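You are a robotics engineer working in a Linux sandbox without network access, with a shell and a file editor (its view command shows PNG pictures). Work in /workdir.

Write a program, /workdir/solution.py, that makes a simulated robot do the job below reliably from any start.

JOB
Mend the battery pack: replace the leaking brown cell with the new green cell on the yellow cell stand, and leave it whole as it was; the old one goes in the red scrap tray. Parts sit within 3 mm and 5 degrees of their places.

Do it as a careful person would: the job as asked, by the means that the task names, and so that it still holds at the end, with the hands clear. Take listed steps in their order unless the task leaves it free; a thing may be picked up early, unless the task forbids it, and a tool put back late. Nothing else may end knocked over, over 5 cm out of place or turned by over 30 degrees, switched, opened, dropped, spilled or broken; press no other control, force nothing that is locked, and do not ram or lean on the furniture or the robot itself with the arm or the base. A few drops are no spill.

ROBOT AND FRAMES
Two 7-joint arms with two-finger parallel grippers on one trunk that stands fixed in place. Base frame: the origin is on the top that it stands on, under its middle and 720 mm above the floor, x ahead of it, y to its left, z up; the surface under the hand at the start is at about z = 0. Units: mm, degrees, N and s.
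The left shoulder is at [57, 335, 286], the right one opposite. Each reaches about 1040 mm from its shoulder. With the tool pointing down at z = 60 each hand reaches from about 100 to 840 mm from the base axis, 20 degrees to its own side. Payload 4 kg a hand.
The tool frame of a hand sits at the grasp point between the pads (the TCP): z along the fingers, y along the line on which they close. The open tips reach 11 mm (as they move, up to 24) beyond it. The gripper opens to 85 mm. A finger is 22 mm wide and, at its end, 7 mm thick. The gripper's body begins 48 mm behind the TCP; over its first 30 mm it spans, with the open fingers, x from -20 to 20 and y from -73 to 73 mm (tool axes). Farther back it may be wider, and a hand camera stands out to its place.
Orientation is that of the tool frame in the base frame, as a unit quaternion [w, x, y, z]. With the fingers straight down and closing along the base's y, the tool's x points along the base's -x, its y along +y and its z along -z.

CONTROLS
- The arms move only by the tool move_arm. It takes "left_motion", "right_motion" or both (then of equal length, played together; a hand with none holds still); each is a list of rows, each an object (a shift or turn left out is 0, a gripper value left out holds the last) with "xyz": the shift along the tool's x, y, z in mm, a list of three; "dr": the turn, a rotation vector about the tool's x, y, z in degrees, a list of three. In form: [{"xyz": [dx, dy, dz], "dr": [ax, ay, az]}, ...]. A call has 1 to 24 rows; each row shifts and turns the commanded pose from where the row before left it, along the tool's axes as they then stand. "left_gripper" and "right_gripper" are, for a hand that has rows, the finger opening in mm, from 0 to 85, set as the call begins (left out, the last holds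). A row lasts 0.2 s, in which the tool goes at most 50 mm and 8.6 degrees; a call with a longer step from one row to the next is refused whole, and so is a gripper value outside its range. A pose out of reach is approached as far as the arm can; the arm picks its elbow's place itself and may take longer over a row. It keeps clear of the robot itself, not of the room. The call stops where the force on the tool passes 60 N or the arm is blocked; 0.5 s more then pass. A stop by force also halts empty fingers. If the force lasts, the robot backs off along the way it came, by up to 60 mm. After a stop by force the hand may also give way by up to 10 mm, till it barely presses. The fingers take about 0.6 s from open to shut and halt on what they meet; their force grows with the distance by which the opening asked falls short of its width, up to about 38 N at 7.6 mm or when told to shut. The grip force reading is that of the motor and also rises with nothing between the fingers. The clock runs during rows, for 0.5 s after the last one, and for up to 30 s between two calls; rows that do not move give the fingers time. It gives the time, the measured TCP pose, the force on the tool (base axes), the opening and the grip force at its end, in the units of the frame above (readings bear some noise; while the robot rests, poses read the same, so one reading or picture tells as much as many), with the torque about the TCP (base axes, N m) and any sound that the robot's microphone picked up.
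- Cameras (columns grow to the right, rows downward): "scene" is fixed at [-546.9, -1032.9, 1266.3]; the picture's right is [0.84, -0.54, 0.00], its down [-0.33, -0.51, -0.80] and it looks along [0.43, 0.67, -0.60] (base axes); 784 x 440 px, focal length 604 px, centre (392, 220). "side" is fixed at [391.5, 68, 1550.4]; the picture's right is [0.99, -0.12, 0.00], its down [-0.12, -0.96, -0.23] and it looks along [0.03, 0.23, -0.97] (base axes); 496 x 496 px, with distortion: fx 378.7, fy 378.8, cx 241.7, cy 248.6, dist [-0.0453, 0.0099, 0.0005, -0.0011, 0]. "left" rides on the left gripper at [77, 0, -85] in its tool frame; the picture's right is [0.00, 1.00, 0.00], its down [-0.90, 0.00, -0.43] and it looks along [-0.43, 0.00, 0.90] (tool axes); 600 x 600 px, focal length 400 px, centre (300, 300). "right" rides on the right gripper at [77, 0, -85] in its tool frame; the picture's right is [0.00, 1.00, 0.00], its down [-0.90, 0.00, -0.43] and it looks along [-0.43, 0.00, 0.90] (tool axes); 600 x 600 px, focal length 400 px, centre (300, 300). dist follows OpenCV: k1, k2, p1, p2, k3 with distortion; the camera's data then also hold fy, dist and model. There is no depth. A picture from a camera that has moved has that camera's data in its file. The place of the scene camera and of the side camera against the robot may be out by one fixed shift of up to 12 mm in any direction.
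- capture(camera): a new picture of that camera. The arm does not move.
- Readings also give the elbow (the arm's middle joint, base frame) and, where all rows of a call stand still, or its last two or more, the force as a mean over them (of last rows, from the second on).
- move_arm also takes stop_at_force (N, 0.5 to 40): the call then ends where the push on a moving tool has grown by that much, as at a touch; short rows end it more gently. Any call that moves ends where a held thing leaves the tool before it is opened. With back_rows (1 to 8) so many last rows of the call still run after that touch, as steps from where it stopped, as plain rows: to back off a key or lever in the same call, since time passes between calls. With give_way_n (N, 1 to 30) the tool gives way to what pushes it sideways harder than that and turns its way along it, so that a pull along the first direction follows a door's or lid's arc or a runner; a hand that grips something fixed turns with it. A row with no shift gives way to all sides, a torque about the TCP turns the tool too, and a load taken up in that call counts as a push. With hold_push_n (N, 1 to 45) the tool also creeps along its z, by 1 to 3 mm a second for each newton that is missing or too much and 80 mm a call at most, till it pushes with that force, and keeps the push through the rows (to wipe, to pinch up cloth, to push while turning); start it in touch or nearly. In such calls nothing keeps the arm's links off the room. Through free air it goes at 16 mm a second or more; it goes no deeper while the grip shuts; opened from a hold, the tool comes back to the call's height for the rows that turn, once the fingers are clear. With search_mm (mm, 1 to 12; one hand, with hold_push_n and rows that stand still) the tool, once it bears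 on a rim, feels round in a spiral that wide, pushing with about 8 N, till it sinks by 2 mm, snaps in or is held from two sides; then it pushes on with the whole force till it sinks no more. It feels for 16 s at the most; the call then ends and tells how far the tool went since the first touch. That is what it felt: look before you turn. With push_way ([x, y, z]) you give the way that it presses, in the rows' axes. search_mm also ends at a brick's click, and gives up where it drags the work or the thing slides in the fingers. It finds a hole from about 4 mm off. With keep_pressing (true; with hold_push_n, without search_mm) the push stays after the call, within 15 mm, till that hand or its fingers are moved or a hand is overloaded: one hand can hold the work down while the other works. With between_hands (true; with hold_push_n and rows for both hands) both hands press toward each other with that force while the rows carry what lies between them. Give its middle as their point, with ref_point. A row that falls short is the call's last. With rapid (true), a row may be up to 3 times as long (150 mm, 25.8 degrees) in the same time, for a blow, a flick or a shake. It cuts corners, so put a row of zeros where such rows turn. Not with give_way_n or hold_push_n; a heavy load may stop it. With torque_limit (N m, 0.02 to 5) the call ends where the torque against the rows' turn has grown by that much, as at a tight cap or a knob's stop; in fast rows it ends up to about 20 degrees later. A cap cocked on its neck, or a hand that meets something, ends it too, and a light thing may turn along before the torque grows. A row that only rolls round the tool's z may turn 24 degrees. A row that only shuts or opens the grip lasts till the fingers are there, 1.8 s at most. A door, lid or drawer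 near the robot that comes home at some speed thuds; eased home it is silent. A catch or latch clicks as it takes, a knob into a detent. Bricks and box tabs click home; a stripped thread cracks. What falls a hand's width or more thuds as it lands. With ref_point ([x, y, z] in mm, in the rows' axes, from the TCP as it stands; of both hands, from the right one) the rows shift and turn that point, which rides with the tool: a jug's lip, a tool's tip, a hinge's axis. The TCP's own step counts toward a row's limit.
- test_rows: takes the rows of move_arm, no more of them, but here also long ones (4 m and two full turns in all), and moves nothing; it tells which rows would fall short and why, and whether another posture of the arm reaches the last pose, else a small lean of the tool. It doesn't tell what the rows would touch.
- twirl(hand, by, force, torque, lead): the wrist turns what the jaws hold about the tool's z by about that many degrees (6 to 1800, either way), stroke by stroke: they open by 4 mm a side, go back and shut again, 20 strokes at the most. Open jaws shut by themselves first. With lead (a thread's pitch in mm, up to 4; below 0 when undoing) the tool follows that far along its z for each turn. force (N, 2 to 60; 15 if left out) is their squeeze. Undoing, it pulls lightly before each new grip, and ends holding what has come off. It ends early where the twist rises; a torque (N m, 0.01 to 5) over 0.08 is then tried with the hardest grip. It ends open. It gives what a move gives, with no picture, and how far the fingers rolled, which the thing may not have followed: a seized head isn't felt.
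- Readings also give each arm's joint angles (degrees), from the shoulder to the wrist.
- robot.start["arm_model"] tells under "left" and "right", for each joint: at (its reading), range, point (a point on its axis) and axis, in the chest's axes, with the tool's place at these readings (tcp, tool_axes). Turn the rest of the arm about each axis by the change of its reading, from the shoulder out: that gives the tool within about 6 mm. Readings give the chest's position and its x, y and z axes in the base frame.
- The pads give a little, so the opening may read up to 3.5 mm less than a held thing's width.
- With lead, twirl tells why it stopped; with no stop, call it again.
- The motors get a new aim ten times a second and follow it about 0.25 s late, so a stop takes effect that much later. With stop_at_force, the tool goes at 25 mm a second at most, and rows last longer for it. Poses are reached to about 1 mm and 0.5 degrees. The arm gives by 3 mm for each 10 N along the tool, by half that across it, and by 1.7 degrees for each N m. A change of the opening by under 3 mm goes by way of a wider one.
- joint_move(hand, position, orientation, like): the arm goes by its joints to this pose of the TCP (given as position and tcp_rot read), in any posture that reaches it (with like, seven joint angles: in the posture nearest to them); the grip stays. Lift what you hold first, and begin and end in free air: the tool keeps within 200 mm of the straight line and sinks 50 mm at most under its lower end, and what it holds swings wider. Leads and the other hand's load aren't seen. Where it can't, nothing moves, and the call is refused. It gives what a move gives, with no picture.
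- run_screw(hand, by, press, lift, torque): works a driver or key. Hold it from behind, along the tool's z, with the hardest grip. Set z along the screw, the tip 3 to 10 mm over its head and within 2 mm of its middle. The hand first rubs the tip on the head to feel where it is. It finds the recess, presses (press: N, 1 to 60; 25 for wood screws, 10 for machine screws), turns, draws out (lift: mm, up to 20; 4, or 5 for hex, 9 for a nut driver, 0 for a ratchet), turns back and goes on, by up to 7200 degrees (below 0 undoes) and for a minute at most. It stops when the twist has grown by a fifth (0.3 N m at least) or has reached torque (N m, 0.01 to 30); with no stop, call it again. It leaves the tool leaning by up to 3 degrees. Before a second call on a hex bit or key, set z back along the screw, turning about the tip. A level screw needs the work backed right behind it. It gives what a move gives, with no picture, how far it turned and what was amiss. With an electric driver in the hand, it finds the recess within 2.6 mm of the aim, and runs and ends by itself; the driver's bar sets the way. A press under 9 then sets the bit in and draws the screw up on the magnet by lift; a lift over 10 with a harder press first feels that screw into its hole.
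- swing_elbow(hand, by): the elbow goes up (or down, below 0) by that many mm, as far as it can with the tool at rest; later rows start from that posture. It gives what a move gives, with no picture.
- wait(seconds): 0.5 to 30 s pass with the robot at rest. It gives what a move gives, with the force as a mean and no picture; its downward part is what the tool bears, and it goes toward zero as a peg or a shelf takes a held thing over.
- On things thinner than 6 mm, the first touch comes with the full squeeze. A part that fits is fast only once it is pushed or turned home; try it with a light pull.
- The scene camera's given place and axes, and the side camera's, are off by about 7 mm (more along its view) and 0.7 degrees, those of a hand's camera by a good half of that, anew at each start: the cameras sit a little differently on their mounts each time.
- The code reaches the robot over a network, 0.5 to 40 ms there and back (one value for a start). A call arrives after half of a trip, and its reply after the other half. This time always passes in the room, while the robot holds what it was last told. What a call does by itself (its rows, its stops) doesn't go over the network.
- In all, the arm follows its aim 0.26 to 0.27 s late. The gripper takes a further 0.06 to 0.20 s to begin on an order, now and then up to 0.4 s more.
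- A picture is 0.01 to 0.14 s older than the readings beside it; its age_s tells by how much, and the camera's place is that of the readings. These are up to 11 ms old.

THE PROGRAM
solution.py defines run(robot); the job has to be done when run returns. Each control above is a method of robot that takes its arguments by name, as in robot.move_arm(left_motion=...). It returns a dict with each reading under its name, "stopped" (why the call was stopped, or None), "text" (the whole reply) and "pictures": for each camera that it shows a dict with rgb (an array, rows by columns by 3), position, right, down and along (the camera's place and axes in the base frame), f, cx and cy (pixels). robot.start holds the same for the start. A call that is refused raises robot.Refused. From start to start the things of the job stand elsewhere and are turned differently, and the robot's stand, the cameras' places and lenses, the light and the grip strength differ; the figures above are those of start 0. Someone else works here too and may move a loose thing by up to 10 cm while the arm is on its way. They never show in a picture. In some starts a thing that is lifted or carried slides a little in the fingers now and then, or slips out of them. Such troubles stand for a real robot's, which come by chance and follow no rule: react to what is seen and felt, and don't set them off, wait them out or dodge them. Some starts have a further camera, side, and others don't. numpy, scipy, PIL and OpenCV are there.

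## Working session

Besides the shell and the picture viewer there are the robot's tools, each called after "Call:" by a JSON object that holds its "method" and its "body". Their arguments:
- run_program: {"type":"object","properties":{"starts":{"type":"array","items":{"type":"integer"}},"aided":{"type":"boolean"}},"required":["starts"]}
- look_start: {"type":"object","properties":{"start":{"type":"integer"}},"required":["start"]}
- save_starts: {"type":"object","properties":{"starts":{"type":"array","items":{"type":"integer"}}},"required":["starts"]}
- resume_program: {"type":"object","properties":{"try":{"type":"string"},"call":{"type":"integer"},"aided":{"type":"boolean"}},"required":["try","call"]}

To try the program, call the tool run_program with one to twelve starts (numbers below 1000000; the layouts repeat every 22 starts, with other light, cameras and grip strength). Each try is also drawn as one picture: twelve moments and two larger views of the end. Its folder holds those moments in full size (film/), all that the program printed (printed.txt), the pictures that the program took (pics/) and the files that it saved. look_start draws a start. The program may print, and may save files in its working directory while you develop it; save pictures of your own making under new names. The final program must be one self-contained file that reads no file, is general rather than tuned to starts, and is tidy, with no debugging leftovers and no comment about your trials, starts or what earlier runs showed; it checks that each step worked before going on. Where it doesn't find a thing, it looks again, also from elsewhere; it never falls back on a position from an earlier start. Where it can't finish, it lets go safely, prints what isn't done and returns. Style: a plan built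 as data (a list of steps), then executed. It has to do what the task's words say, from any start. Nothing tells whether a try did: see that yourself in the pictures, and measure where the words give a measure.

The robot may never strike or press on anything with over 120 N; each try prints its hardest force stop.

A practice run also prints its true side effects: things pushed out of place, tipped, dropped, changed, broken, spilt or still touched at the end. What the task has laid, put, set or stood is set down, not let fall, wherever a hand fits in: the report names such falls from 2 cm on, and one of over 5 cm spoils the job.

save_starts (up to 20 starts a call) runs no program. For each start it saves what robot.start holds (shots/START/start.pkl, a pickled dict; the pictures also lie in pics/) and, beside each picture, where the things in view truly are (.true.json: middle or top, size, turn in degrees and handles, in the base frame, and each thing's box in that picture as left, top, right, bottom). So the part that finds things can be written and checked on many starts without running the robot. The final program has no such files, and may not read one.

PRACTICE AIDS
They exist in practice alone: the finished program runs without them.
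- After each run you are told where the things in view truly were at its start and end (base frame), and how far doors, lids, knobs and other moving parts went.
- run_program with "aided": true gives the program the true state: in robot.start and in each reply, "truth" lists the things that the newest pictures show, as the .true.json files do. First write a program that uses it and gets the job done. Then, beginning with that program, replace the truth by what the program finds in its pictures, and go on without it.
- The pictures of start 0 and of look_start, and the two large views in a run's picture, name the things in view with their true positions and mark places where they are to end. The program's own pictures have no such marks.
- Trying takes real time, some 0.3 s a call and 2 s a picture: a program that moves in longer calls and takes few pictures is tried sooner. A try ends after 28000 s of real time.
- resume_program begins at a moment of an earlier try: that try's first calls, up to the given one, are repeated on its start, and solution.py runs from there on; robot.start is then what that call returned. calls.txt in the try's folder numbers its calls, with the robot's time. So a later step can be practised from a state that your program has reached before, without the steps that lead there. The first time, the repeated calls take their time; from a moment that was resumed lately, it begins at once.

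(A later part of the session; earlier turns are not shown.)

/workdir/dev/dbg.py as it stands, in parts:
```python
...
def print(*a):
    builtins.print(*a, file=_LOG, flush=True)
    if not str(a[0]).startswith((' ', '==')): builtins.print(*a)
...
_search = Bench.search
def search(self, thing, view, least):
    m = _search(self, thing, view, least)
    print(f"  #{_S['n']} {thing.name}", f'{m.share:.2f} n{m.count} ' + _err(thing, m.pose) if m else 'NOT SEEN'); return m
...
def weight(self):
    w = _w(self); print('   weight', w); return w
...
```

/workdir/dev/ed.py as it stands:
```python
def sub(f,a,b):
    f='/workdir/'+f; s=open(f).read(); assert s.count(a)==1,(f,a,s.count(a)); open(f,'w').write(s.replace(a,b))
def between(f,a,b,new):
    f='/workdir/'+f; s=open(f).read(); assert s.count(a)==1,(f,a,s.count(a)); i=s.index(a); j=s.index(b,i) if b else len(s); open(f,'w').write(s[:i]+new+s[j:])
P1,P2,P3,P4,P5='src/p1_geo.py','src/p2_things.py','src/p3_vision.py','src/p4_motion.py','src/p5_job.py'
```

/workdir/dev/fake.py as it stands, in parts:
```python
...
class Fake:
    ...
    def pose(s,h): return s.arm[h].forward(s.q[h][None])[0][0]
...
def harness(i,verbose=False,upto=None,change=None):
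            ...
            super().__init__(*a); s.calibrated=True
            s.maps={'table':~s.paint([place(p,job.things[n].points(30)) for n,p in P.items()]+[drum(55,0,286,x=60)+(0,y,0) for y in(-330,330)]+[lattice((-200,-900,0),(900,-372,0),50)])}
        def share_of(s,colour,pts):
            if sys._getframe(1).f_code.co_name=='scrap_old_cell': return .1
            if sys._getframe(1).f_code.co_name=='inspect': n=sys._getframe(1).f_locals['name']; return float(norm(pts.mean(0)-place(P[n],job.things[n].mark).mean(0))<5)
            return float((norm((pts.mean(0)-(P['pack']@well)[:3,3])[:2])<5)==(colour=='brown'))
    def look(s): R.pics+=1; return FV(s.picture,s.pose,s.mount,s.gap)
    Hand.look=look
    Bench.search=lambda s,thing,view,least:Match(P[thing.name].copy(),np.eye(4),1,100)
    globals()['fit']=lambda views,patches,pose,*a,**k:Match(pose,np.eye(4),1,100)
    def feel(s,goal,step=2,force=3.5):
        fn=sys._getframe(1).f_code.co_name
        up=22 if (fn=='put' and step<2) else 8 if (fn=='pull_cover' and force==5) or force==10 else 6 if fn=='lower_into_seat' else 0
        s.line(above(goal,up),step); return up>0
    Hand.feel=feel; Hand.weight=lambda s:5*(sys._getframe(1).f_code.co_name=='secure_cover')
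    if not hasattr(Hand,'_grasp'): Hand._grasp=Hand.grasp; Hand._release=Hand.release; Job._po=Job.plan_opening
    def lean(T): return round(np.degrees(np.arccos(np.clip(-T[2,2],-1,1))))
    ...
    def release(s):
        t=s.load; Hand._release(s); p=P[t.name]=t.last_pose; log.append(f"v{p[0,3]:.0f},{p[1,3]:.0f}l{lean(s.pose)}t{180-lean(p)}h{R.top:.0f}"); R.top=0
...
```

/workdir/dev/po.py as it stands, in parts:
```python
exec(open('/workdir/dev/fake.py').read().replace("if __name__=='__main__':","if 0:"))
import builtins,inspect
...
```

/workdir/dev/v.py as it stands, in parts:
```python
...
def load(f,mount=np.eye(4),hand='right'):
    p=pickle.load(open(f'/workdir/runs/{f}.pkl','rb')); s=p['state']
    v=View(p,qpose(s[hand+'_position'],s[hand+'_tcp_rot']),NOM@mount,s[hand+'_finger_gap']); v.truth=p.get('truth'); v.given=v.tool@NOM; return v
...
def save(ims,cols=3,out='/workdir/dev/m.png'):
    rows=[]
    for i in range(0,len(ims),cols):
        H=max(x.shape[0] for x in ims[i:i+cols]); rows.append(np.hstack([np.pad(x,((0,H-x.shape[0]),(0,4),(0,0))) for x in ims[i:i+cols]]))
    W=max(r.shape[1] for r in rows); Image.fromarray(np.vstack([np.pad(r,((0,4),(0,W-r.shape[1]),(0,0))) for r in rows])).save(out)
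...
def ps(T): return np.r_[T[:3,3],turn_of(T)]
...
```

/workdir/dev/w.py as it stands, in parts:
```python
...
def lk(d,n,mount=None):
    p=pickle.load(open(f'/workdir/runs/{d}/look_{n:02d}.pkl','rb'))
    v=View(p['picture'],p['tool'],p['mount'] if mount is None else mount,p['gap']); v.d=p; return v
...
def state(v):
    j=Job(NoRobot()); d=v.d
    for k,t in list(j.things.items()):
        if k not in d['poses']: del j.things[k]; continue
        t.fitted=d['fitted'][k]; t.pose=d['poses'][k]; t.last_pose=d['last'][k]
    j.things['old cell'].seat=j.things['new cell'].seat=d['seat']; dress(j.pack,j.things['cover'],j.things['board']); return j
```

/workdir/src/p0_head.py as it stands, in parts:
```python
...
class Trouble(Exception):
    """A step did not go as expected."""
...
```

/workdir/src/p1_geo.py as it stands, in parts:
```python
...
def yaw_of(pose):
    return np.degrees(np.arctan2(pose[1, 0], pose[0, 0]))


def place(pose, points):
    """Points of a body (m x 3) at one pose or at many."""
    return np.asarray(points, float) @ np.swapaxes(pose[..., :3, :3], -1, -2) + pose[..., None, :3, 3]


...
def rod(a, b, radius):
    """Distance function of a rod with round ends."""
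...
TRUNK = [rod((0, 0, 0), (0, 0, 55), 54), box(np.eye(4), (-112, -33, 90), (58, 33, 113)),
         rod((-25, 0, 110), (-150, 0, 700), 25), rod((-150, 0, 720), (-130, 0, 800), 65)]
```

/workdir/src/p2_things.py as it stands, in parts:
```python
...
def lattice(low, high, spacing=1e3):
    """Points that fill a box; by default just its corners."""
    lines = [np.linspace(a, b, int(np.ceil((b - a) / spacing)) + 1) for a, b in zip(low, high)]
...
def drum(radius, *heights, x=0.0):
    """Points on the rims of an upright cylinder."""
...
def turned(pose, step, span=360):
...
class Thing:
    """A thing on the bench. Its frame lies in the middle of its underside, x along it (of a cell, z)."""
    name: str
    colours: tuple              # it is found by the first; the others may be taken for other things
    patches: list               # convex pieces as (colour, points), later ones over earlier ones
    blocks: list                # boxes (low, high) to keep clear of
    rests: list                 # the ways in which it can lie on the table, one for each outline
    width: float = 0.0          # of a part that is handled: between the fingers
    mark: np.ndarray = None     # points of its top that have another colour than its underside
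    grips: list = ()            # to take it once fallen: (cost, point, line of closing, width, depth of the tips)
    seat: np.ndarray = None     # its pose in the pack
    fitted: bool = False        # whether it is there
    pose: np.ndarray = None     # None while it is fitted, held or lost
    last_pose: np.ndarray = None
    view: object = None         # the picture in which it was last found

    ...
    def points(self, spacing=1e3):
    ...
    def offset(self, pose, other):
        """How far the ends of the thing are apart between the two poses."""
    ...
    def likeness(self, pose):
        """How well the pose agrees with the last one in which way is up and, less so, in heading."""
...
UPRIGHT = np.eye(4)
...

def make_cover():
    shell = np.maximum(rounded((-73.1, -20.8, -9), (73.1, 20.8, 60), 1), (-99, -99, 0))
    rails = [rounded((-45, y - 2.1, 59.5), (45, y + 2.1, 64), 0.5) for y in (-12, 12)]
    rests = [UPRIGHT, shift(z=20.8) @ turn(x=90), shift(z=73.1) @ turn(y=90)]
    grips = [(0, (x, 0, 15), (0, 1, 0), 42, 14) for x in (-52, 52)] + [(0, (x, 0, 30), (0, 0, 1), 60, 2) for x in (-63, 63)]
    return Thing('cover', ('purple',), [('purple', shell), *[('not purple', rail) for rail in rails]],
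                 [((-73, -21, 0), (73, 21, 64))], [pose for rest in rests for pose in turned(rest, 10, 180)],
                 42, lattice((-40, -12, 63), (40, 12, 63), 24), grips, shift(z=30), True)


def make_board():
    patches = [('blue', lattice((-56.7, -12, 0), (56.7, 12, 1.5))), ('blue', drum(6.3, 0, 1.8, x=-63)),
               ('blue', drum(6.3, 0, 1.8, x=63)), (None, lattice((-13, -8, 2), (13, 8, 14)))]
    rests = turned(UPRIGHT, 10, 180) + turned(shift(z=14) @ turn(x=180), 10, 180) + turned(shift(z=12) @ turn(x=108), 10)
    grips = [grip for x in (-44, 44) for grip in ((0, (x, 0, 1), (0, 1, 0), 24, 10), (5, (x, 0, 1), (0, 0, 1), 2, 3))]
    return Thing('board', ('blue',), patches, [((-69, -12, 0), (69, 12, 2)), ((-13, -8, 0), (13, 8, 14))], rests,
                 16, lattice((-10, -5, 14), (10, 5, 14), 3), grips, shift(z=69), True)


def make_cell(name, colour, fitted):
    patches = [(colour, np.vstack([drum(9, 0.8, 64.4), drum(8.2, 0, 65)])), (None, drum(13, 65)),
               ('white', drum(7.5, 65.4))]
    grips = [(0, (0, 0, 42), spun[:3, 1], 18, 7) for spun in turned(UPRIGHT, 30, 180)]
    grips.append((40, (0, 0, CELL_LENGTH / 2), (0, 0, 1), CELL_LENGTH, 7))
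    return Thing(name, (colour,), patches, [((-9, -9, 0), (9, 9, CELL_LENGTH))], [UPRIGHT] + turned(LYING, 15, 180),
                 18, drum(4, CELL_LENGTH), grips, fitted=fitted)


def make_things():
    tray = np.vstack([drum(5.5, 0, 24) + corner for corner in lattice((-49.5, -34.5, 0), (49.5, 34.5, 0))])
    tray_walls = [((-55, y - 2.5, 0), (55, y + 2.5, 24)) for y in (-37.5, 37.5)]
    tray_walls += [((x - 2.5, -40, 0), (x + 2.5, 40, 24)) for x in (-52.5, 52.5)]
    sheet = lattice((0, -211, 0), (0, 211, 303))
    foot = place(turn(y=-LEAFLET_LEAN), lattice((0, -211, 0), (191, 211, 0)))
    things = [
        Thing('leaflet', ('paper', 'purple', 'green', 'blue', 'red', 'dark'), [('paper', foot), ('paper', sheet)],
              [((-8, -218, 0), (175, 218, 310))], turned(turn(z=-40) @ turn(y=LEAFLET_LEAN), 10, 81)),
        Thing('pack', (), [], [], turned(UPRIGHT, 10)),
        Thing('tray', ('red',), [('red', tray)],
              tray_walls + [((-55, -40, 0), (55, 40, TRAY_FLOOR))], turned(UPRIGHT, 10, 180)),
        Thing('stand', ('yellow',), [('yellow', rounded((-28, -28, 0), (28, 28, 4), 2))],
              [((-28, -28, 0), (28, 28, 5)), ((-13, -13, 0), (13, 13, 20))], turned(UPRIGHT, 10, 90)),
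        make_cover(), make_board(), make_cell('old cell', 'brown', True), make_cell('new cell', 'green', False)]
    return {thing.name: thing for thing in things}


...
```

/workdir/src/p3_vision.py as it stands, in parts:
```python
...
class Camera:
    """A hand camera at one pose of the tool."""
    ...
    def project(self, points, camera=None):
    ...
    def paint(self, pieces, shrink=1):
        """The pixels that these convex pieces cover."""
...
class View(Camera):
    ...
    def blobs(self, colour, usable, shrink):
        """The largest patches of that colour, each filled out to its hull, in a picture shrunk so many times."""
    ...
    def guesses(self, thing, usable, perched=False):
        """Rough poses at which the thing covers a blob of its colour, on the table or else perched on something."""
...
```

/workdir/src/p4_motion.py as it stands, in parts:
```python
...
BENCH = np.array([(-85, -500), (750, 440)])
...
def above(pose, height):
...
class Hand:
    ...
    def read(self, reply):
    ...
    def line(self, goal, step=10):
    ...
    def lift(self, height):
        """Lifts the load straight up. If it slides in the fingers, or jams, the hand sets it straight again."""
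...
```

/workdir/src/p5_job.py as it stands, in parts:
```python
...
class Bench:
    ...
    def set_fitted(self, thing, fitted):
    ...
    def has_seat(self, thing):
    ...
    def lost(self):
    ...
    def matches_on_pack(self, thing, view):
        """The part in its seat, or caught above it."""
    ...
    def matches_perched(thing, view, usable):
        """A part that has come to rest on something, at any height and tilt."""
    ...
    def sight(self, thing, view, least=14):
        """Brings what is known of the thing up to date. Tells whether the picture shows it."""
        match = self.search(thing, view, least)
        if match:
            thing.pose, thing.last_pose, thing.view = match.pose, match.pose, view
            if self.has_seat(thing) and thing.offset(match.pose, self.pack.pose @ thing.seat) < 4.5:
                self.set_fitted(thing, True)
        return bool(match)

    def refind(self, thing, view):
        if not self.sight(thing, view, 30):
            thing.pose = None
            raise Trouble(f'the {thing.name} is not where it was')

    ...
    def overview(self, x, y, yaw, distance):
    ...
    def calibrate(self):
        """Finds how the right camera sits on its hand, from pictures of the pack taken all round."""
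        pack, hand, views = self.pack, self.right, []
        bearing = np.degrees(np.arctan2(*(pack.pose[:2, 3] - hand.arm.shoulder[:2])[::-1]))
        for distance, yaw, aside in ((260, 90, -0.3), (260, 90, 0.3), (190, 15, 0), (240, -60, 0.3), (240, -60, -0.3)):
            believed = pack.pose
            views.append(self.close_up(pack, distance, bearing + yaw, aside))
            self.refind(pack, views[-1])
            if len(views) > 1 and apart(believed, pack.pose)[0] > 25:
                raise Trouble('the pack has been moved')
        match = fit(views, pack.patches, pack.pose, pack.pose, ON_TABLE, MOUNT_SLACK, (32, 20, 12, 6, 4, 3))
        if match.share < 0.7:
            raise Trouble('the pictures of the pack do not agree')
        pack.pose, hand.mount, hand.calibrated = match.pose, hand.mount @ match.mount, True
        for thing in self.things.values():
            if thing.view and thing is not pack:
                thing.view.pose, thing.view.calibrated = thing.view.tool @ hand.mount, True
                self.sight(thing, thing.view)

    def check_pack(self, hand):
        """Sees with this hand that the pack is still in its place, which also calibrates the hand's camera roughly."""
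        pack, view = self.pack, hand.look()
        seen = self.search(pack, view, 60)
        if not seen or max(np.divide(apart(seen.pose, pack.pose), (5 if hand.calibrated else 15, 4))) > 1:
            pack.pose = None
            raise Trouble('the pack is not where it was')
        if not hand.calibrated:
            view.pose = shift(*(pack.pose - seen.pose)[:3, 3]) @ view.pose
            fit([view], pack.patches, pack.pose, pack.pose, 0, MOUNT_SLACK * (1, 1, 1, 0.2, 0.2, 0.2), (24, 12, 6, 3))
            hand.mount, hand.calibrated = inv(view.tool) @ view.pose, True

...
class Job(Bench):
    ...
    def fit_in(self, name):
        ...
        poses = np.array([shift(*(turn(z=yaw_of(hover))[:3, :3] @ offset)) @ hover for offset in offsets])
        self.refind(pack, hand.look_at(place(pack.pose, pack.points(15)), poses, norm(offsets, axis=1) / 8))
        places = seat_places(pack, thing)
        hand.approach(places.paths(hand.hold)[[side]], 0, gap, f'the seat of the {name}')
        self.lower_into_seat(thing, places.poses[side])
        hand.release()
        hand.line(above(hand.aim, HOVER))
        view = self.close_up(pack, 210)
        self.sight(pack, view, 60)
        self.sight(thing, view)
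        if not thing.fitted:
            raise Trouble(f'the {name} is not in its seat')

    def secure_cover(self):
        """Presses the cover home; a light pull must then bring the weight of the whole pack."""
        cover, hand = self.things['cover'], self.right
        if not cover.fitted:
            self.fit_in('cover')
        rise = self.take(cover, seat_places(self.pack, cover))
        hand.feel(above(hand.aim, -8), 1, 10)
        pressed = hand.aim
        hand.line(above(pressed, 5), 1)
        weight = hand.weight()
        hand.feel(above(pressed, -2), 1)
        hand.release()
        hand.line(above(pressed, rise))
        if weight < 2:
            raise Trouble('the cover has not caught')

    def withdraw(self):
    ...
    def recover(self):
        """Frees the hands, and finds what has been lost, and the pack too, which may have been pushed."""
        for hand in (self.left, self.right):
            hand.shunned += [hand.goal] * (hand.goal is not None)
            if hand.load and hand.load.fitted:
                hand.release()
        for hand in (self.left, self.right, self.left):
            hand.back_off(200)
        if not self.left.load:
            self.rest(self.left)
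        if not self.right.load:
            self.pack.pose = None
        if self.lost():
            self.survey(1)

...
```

```bash
cd /workdir; mkdir -p dev/old/src5; cp src/* dev/old/src5/; cat > dev/t.py <<'E'
exec(open('/workdir/dev/ed.py').read())
sub(P1,'''         rod((-25, 0, 110), (-150, 0, 700), 25), rod((-150, 0, 720), (-130, 0, 800), 65)]''','''         rod((-25, 0, 110), (-150, 0, 700), 25), rod((-150, 0, 720), (-130, 0, 800), 65)]''')
sub(P2,'''    width: float = 0.0          # of a part''','''    least: int = 40             # so many points of its outline have to be seen
    width: float = 0.0          # of a part''')
sub(P2,'''    return Thing('cover', ('purple',), [('purple', shell), *[('not purple', rail) for rail in rails]],
                 [((-73, -21, 0), (73, 21, 64))], [pose for rest in rests for pose in turned(rest, 10, 180)],
                 42, lattice''','''    return Thing('cover', ('purple', 'dark'), [('purple', shell), *[('not purple', rail) for rail in rails]],
                 [((-73, -21, 0), (73, 21, 64))], [pose for rest in rests for pose in turned(rest, 10, 180)],
                 60, 42, lattice''')
sub(P2,'''                 16, lattice((-10''','''                 35, 16, lattice((-10''')
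sub(P2,'''                 18, drum(4''','''                 14, 18, drum(4''')
sub(P2,'''turned(UPRIGHT, 10)),
        Thing('tray\'''','''turned(UPRIGHT, 10), 90),
        Thing('tray\'''')
sub(P2,'''def make_cover():''','''TRUNK_PIECES = [drum(58, 0, 90), lattice((-116, -37, 88), (62, 37, 116), 30),
                np.vstack([drum(30, height, x=-0.212 * height) for height in range(110, 700, 20)])]


def make_cover():''')
between(P5,"    def search(self, thing, view, least):","    def refind(",'''    def usable(self, thing, view):
        """The pixels in which to look for the thing: the bench, but for the trunk and other things of its colour."""
        others = [place(other.pose, other.points(20)) for other in self.things.values()
                  if other is not thing and other.pose is not None and thing.colours[0] in other.colours]
        bench = view.paint([lattice((*BENCH[0], 0), (*BENCH[1], 0), 30)])
        return view.free & bench & ~view.paint(others + TRUNK_PIECES * (thing.colours[0] == 'dark'))

    def search(self, thing, view, least=0):
        """The best match of the thing, where it should be or else elsewhere, that has at least so many points."""
        def best():
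            return max((match for match in matches if match.share > 0.45 and match.count >= max(least, thing.least)),
                       default=None, key=lambda match: match.merit * (1 + 0.25 * thing.likeness(match.pose)))

        def settled():
            return best() and best().share > 0.8

        believed = thing.pose if thing.width else thing.last_pose
        matches = [] if believed is None else [self.match(thing, view, believed)]
        if not settled():
            usable = self.usable(thing, view)
            matches += [self.match(thing, view, pose) for pose in view.guesses(thing, usable)]
            matches += [match for match in self.matches_on_pack(thing, view) if match.share > 0.6]
            if thing.width and view.calibrated and not settled():
                matches += self.matches_perched(thing, view, usable)
        return best()

    def sight(self, thing, view, least=0):
        """Brings what is known of the thing up to date. Tells whether the picture shows it."""
        match = self.search(thing, view, least)
        if match:
            thing.pose, thing.last_pose, thing.view = match.pose, match.pose, view
            if self.has_seat(thing) and thing.offset(match.pose, self.pack.pose @ thing.seat) < 4.5:
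                self.set_fitted(thing, True)
        return bool(match)

''')
sub(P5,"seen = self.search(pack, view, 60)","seen = self.search(pack, view)")
sub(P5,"pack.pose, hand.mount, hand.calibrated = match.pose, hand.mount @ match.mount, True","pack.pose = pack.last_pose = match.pose\n        hand.mount, hand.calibrated = hand.mount @ match.mount, True")
sub(P5,'''        self.sight(pack, view, 60)
        self.sight(thing, view)
''','''        self.set_fitted(thing, True)
        self.sight(pack, view)
        self.set_fitted(thing, False)
        self.sight(thing, view)
''')
sub(P5,'''        weight = hand.weight()
        hand.feel(above(pressed, -2), 1)
        hand.release()
        hand.line(above(pressed, rise))
        if weight < 2:
            raise Trouble('the cover has not caught')
''','''        if hand.weight() < 2:
            self.set_fitted(cover, False)
            hand.lift(rise)
            raise Trouble('the cover has not caught')
        hand.feel(above(pressed, -2), 1)
        hand.release()
        hand.line(above(pressed, rise))
''')
sub(P5,'''        """Frees the hands, and finds what has been lost, and the pack too, which may have been pushed."""''','''        """Frees the hands, sees whether the pack has been pushed, and finds what has been lost."""''')
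sub(P5,'''        if not self.right.load:
            self.pack.pose = None
''','''        if not self.right.load and self.pack.pose is not None:
            self.sight(self.pack, self.overview(*self.pack.pose[:2, 3], yaw_of(self.right.pose), 300))
''')
sub('dev/dbg.py',"def search(self, thing, view, least):","def search(self, thing, view, least=0):")
sub('dev/fake.py',"lambda s,thing,view,least:","lambda s,thing,view,least=0:")
E
python3 dev/t.py; cat > dev/t.py <<'E'
exec(open('/workdir/dev/w.py').read())
for d,ns in (('033_start1',(19,24,25,28,29)),('033_start5',(29,32,38,39))):
  for n in ns:
    v=lk(d,n); j=state(v); j.pack.pose=None; j.pack.last_pose=None
    m=j.search(j.pack,v); print(d,n,j.pack.colours[0],m and (round(m.share,2),m.count,ps(m.pose)))
E
python3 dev/t.py
```

```text
033_start1 19 dark (np.float64(0.97), np.int64(239), array([ 132. ,   31.9,   -0. ,   -0. ,   -0. , -111.5]))
033_start1 24 dark None
033_start1 25 dark None
033_start1 28 dark None
033_start1 29 dark (np.float64(0.93), np.int64(191), array([ 131.9,   31.9,   -0. ,   -0. ,   -0. , -111.6]))
033_start5 29 dark None
033_start5 32 dark None
033_start5 38 dark (np.float64(0.94), np.int64(170), array([121.4,  58.7,  -0. ,   0. ,   0. , -88.6]))
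033_start5 39 dark (np.float64(0.9), np.int64(160), array([121.9,  58.7,  -0. ,   0. ,   0. , -88.6]))
```

```bash
cd /workdir; cat > dev/t.py <<'E'
exec(open('/workdir/dev/w.py').read())
ims=[]
for d,ns in (('033_start1',(24,25,28)),('033_start5',(29,32))):
  for n in ns:
    v=lk(d,n); j=state(v); j.pack.pose=None; j.pack.last_pose=None
    u=j.usable(j.pack,v); im=v.rgb.copy(); im[~u]*=.4
    for b in v.blobs('dark',u,1): im[b]+=(60,0,0)
    G=v.guesses(j.pack,u)
    for g in G:
        m=j.match(j.pack,v,g); print(d,n,ps(g),round(m.share,2),m.count,ps(m.pose))
    ims.append(im.clip(0,255).astype(np.uint8))
save(ims)
E
python3 dev/t.py
```

```text
033_start1 25 [115.5   1.   -0.    0.    0.   60. ] 0.22 26 [120.7   0.4  -0.    0.    0.   62.1]
033_start1 25 [ 132.9   35.5   -0.    -0.    -0.  -112. ] 0.98 81 [ 132.    31.7   -0.    -0.    -0.  -111.7]
033_start1 25 [118.6  -0.1  -0.    0.    0.   63. ] 0.59 56 [119.9   1.2  -0.    0.    0.   68.4]
033_start1 25 [ 136.1   43.3   -0.    -0.    -0.  -106. ] 0.98 81 [ 132.    31.7   -0.    -0.    -0.  -111.7]
033_start1 28 [ 479.5 -413.2   -0.     0.     0.   146. ] 0.65 15 [ 466.6 -416.4   -0.     0.     0.   136.7]
033_start1 28 [ 490.7 -428.1   -0.     0.     0.   146. ] 0.59 13 [ 493.9 -422.6   -0.     0.     0.   150.7]
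033_start1 28 [ 480.1 -417.7   -0.     0.     0.   143. ] 0.68 15 [ 467.5 -417.2   -0.     0.     0.   136.6]
033_start1 28 [ 477.6 -425.6   -0.     0.     0.   136. ] 0.68 15 [ 467.4 -417.3   -0.     0.     0.   136.6]
033_start5 29 [ 25.8 -44.9  -0.    0.    0.  -44. ] 0.15 15 [ 21.5 -38.1  -0.    0.    0.  -42.8]
033_start5 29 [ 82.4 -89.8  -0.    0.    0.  148. ] 0.09 11 [ 98.2 -78.2  -0.    0.    0.  146.9]
033_start5 29 [ 79.4 -88.8  -0.    0.    0.  152. ] 0.01 1 [ 78.8 -90.   -0.    0.    0.  153.1]
033_start5 29 [ 31.2 -59.9  -0.    0.    0.  -29. ] 0.16 13 [ 34.3 -49.4  -0.    0.    0.  -42.5]
033_start5 32 [123.2  64.1  -0.   -0.   -0.  -92. ] 0.91 43 [121.   60.9  -0.    0.    0.  -89.4]
033_start5 32 [ 129.7   42.8   -0.    -0.    -0.  -104. ] 0.25 13 [ 125.5   32.7   -0.    -0.    -0.  -103. ]
033_start5 32 [123.7  64.2  -0.   -0.   -0.  -92. ] 0.91 43 [121.   60.9  -0.    0.    0.  -89.4]
033_start5 32 [110.5  64.1  -0.    0.    0.  -80. ] 0.91 43 [121.   60.9  -0.    0.    0.  -89.4]
```

View /workdir/dev/m.png

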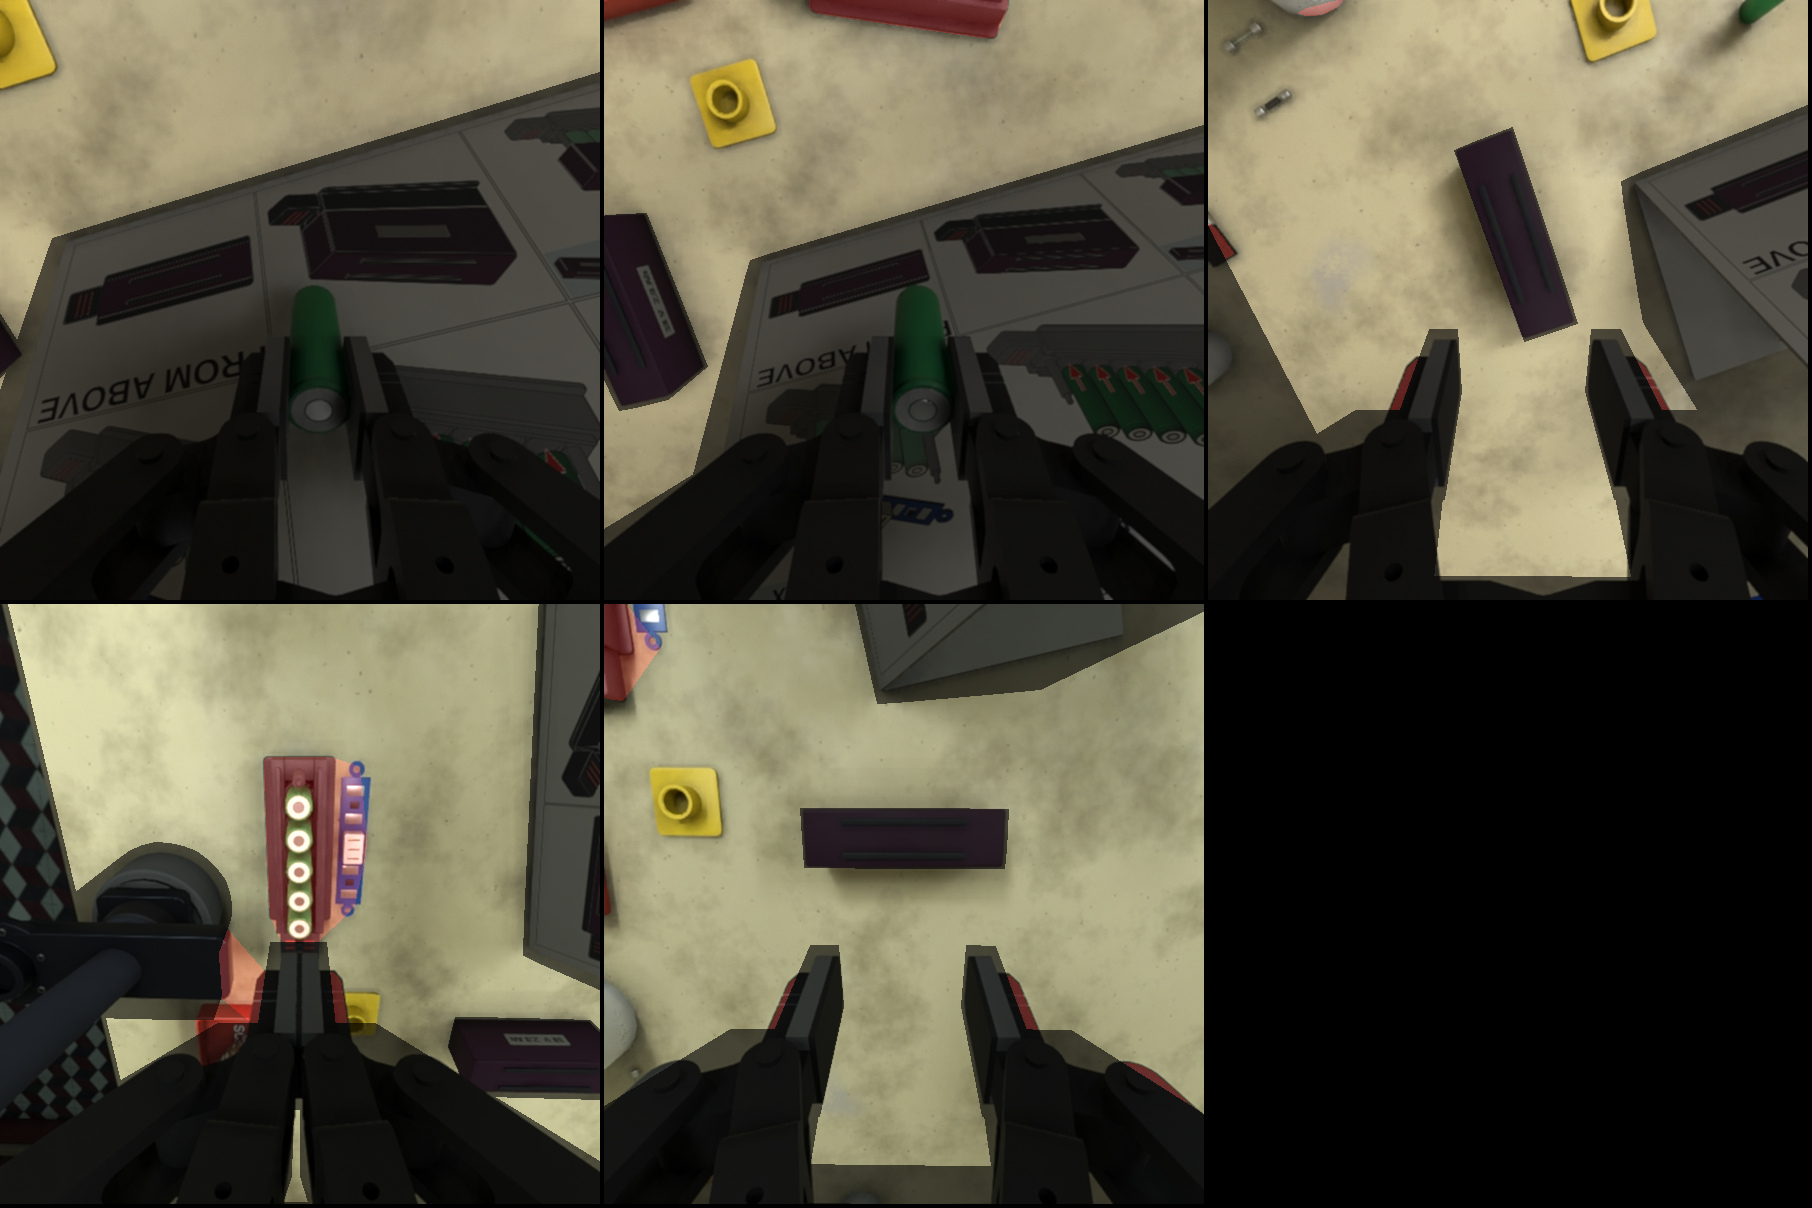

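```bash
cd /workdir; cat > dev/t.py <<'E'
exec(open('/workdir/dev/w.py').read())
ims=[]
fs=[]
for f in sorted(glob.glob('runs/03[03]_*/look_*.pkl')):
    p=pickle.load(open(f,'rb'))
    if p['side']!='right' or not p['calibrated']: continue
    c=Camera(p['picture'],p['tool'],p['mount'],p['gap']); P=c.project(lattice((58,-33,100),(58,33,100)))
    if c.read(c.free,P[None]).min()>.9 and (P>30).all() and (P<570).all(): fs.append((c.pose[2,3],f,c.pose[:3,3]))
fs.sort(key=lambda x:x[0])
for z,f,e in fs[::max(1,len(fs)//9)][:9]:
    print(f,e); v=lk(f.split('/')[1],int(f[-6:-4])); im=cv2.resize((v.rgb*1.6).clip(0,255).astype(np.uint8),None,fx=2,fy=2,interpolation=cv2.INTER_CUBIC)
    C=lattice((-112,-33,90),(58,33,113)); P=v.project(C)*2+.5
    for a in range(8):
        for b in range(a):
            if (C[a]!=C[b]).sum()==1: cv2.line(im,tuple(P[a].round().astype(int)),tuple(P[b].round().astype(int)),(0,255,0),1)
    c=(v.project([(40,0,100)])[0]*2).astype(int).clip(250,950); ims.append(im[c[1]-250:c[1]+250,c[0]-250:c[0]+250])
save(ims)
E
python3 dev/t.py
```

```text
runs/033_start3/look_33.pkl [255.9 -85.5  86.8]
runs/033_start5/look_18.pkl [121.1 148.6 197. ]
runs/033_start5/look_24.pkl [169.7 209.3 206.7]
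runs/030_start61/look_08.pkl [176.8   3.  224.1]
runs/033_start5/look_38.pkl [ 18.3  63.1 338.8]
runs/033_start5/look_36.pkl [ 91.6  62.  352.1]
runs/033_start5/look_34.pkl [ 91.   64.7 352.7]
runs/033_start1/look_32.pkl [ 40.8  70.7 483.2]
runs/033_start5/look_39.pkl [ 43.4  74.8 483.4]
```

View /workdir/dev/m.png

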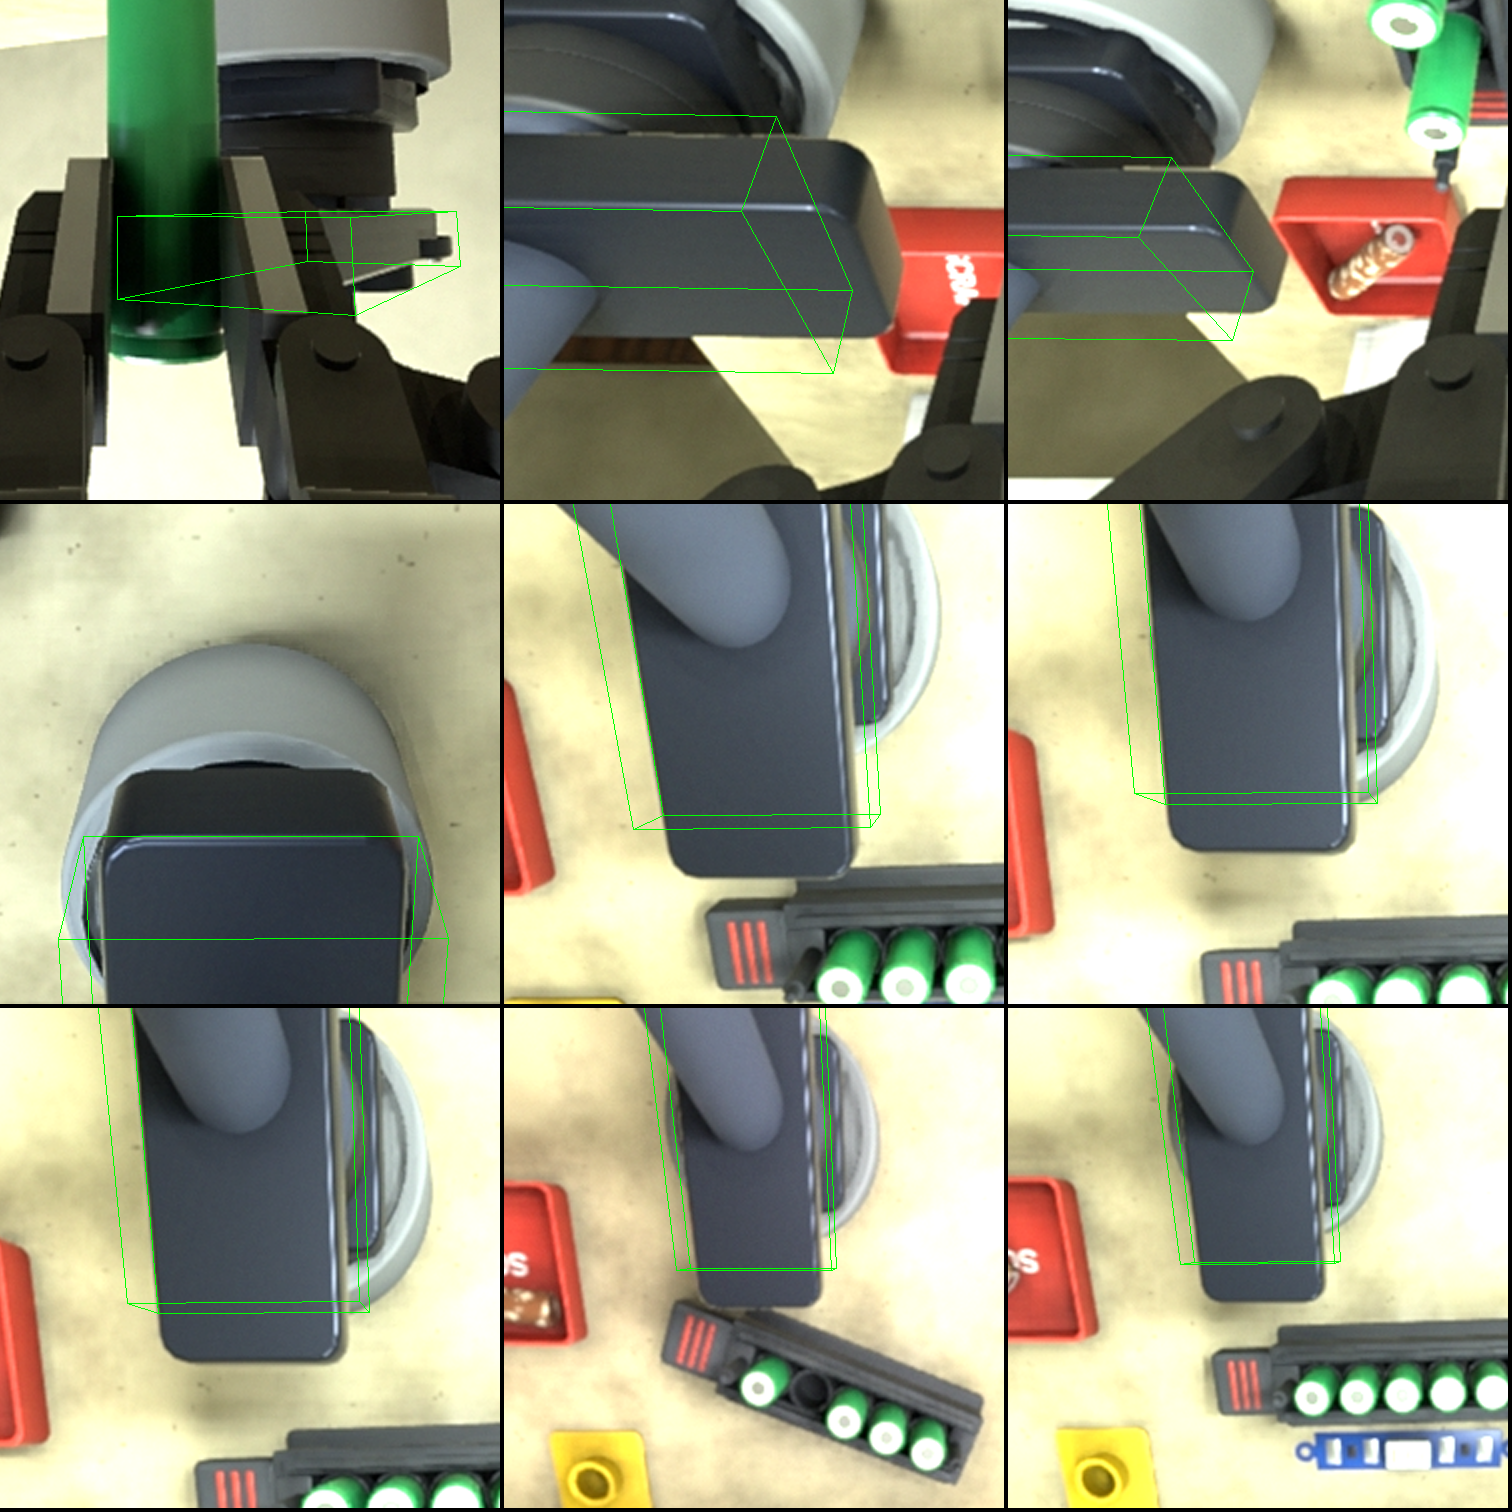

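```bash
cd /workdir; sed -i 's/C=lattice((-112,-33,90),(58,33,113))/C=lattice((-112,-29,90),(75,29,111))/' dev/t.py; python3 dev/t.py >/dev/null
```

```text
(no output)
```

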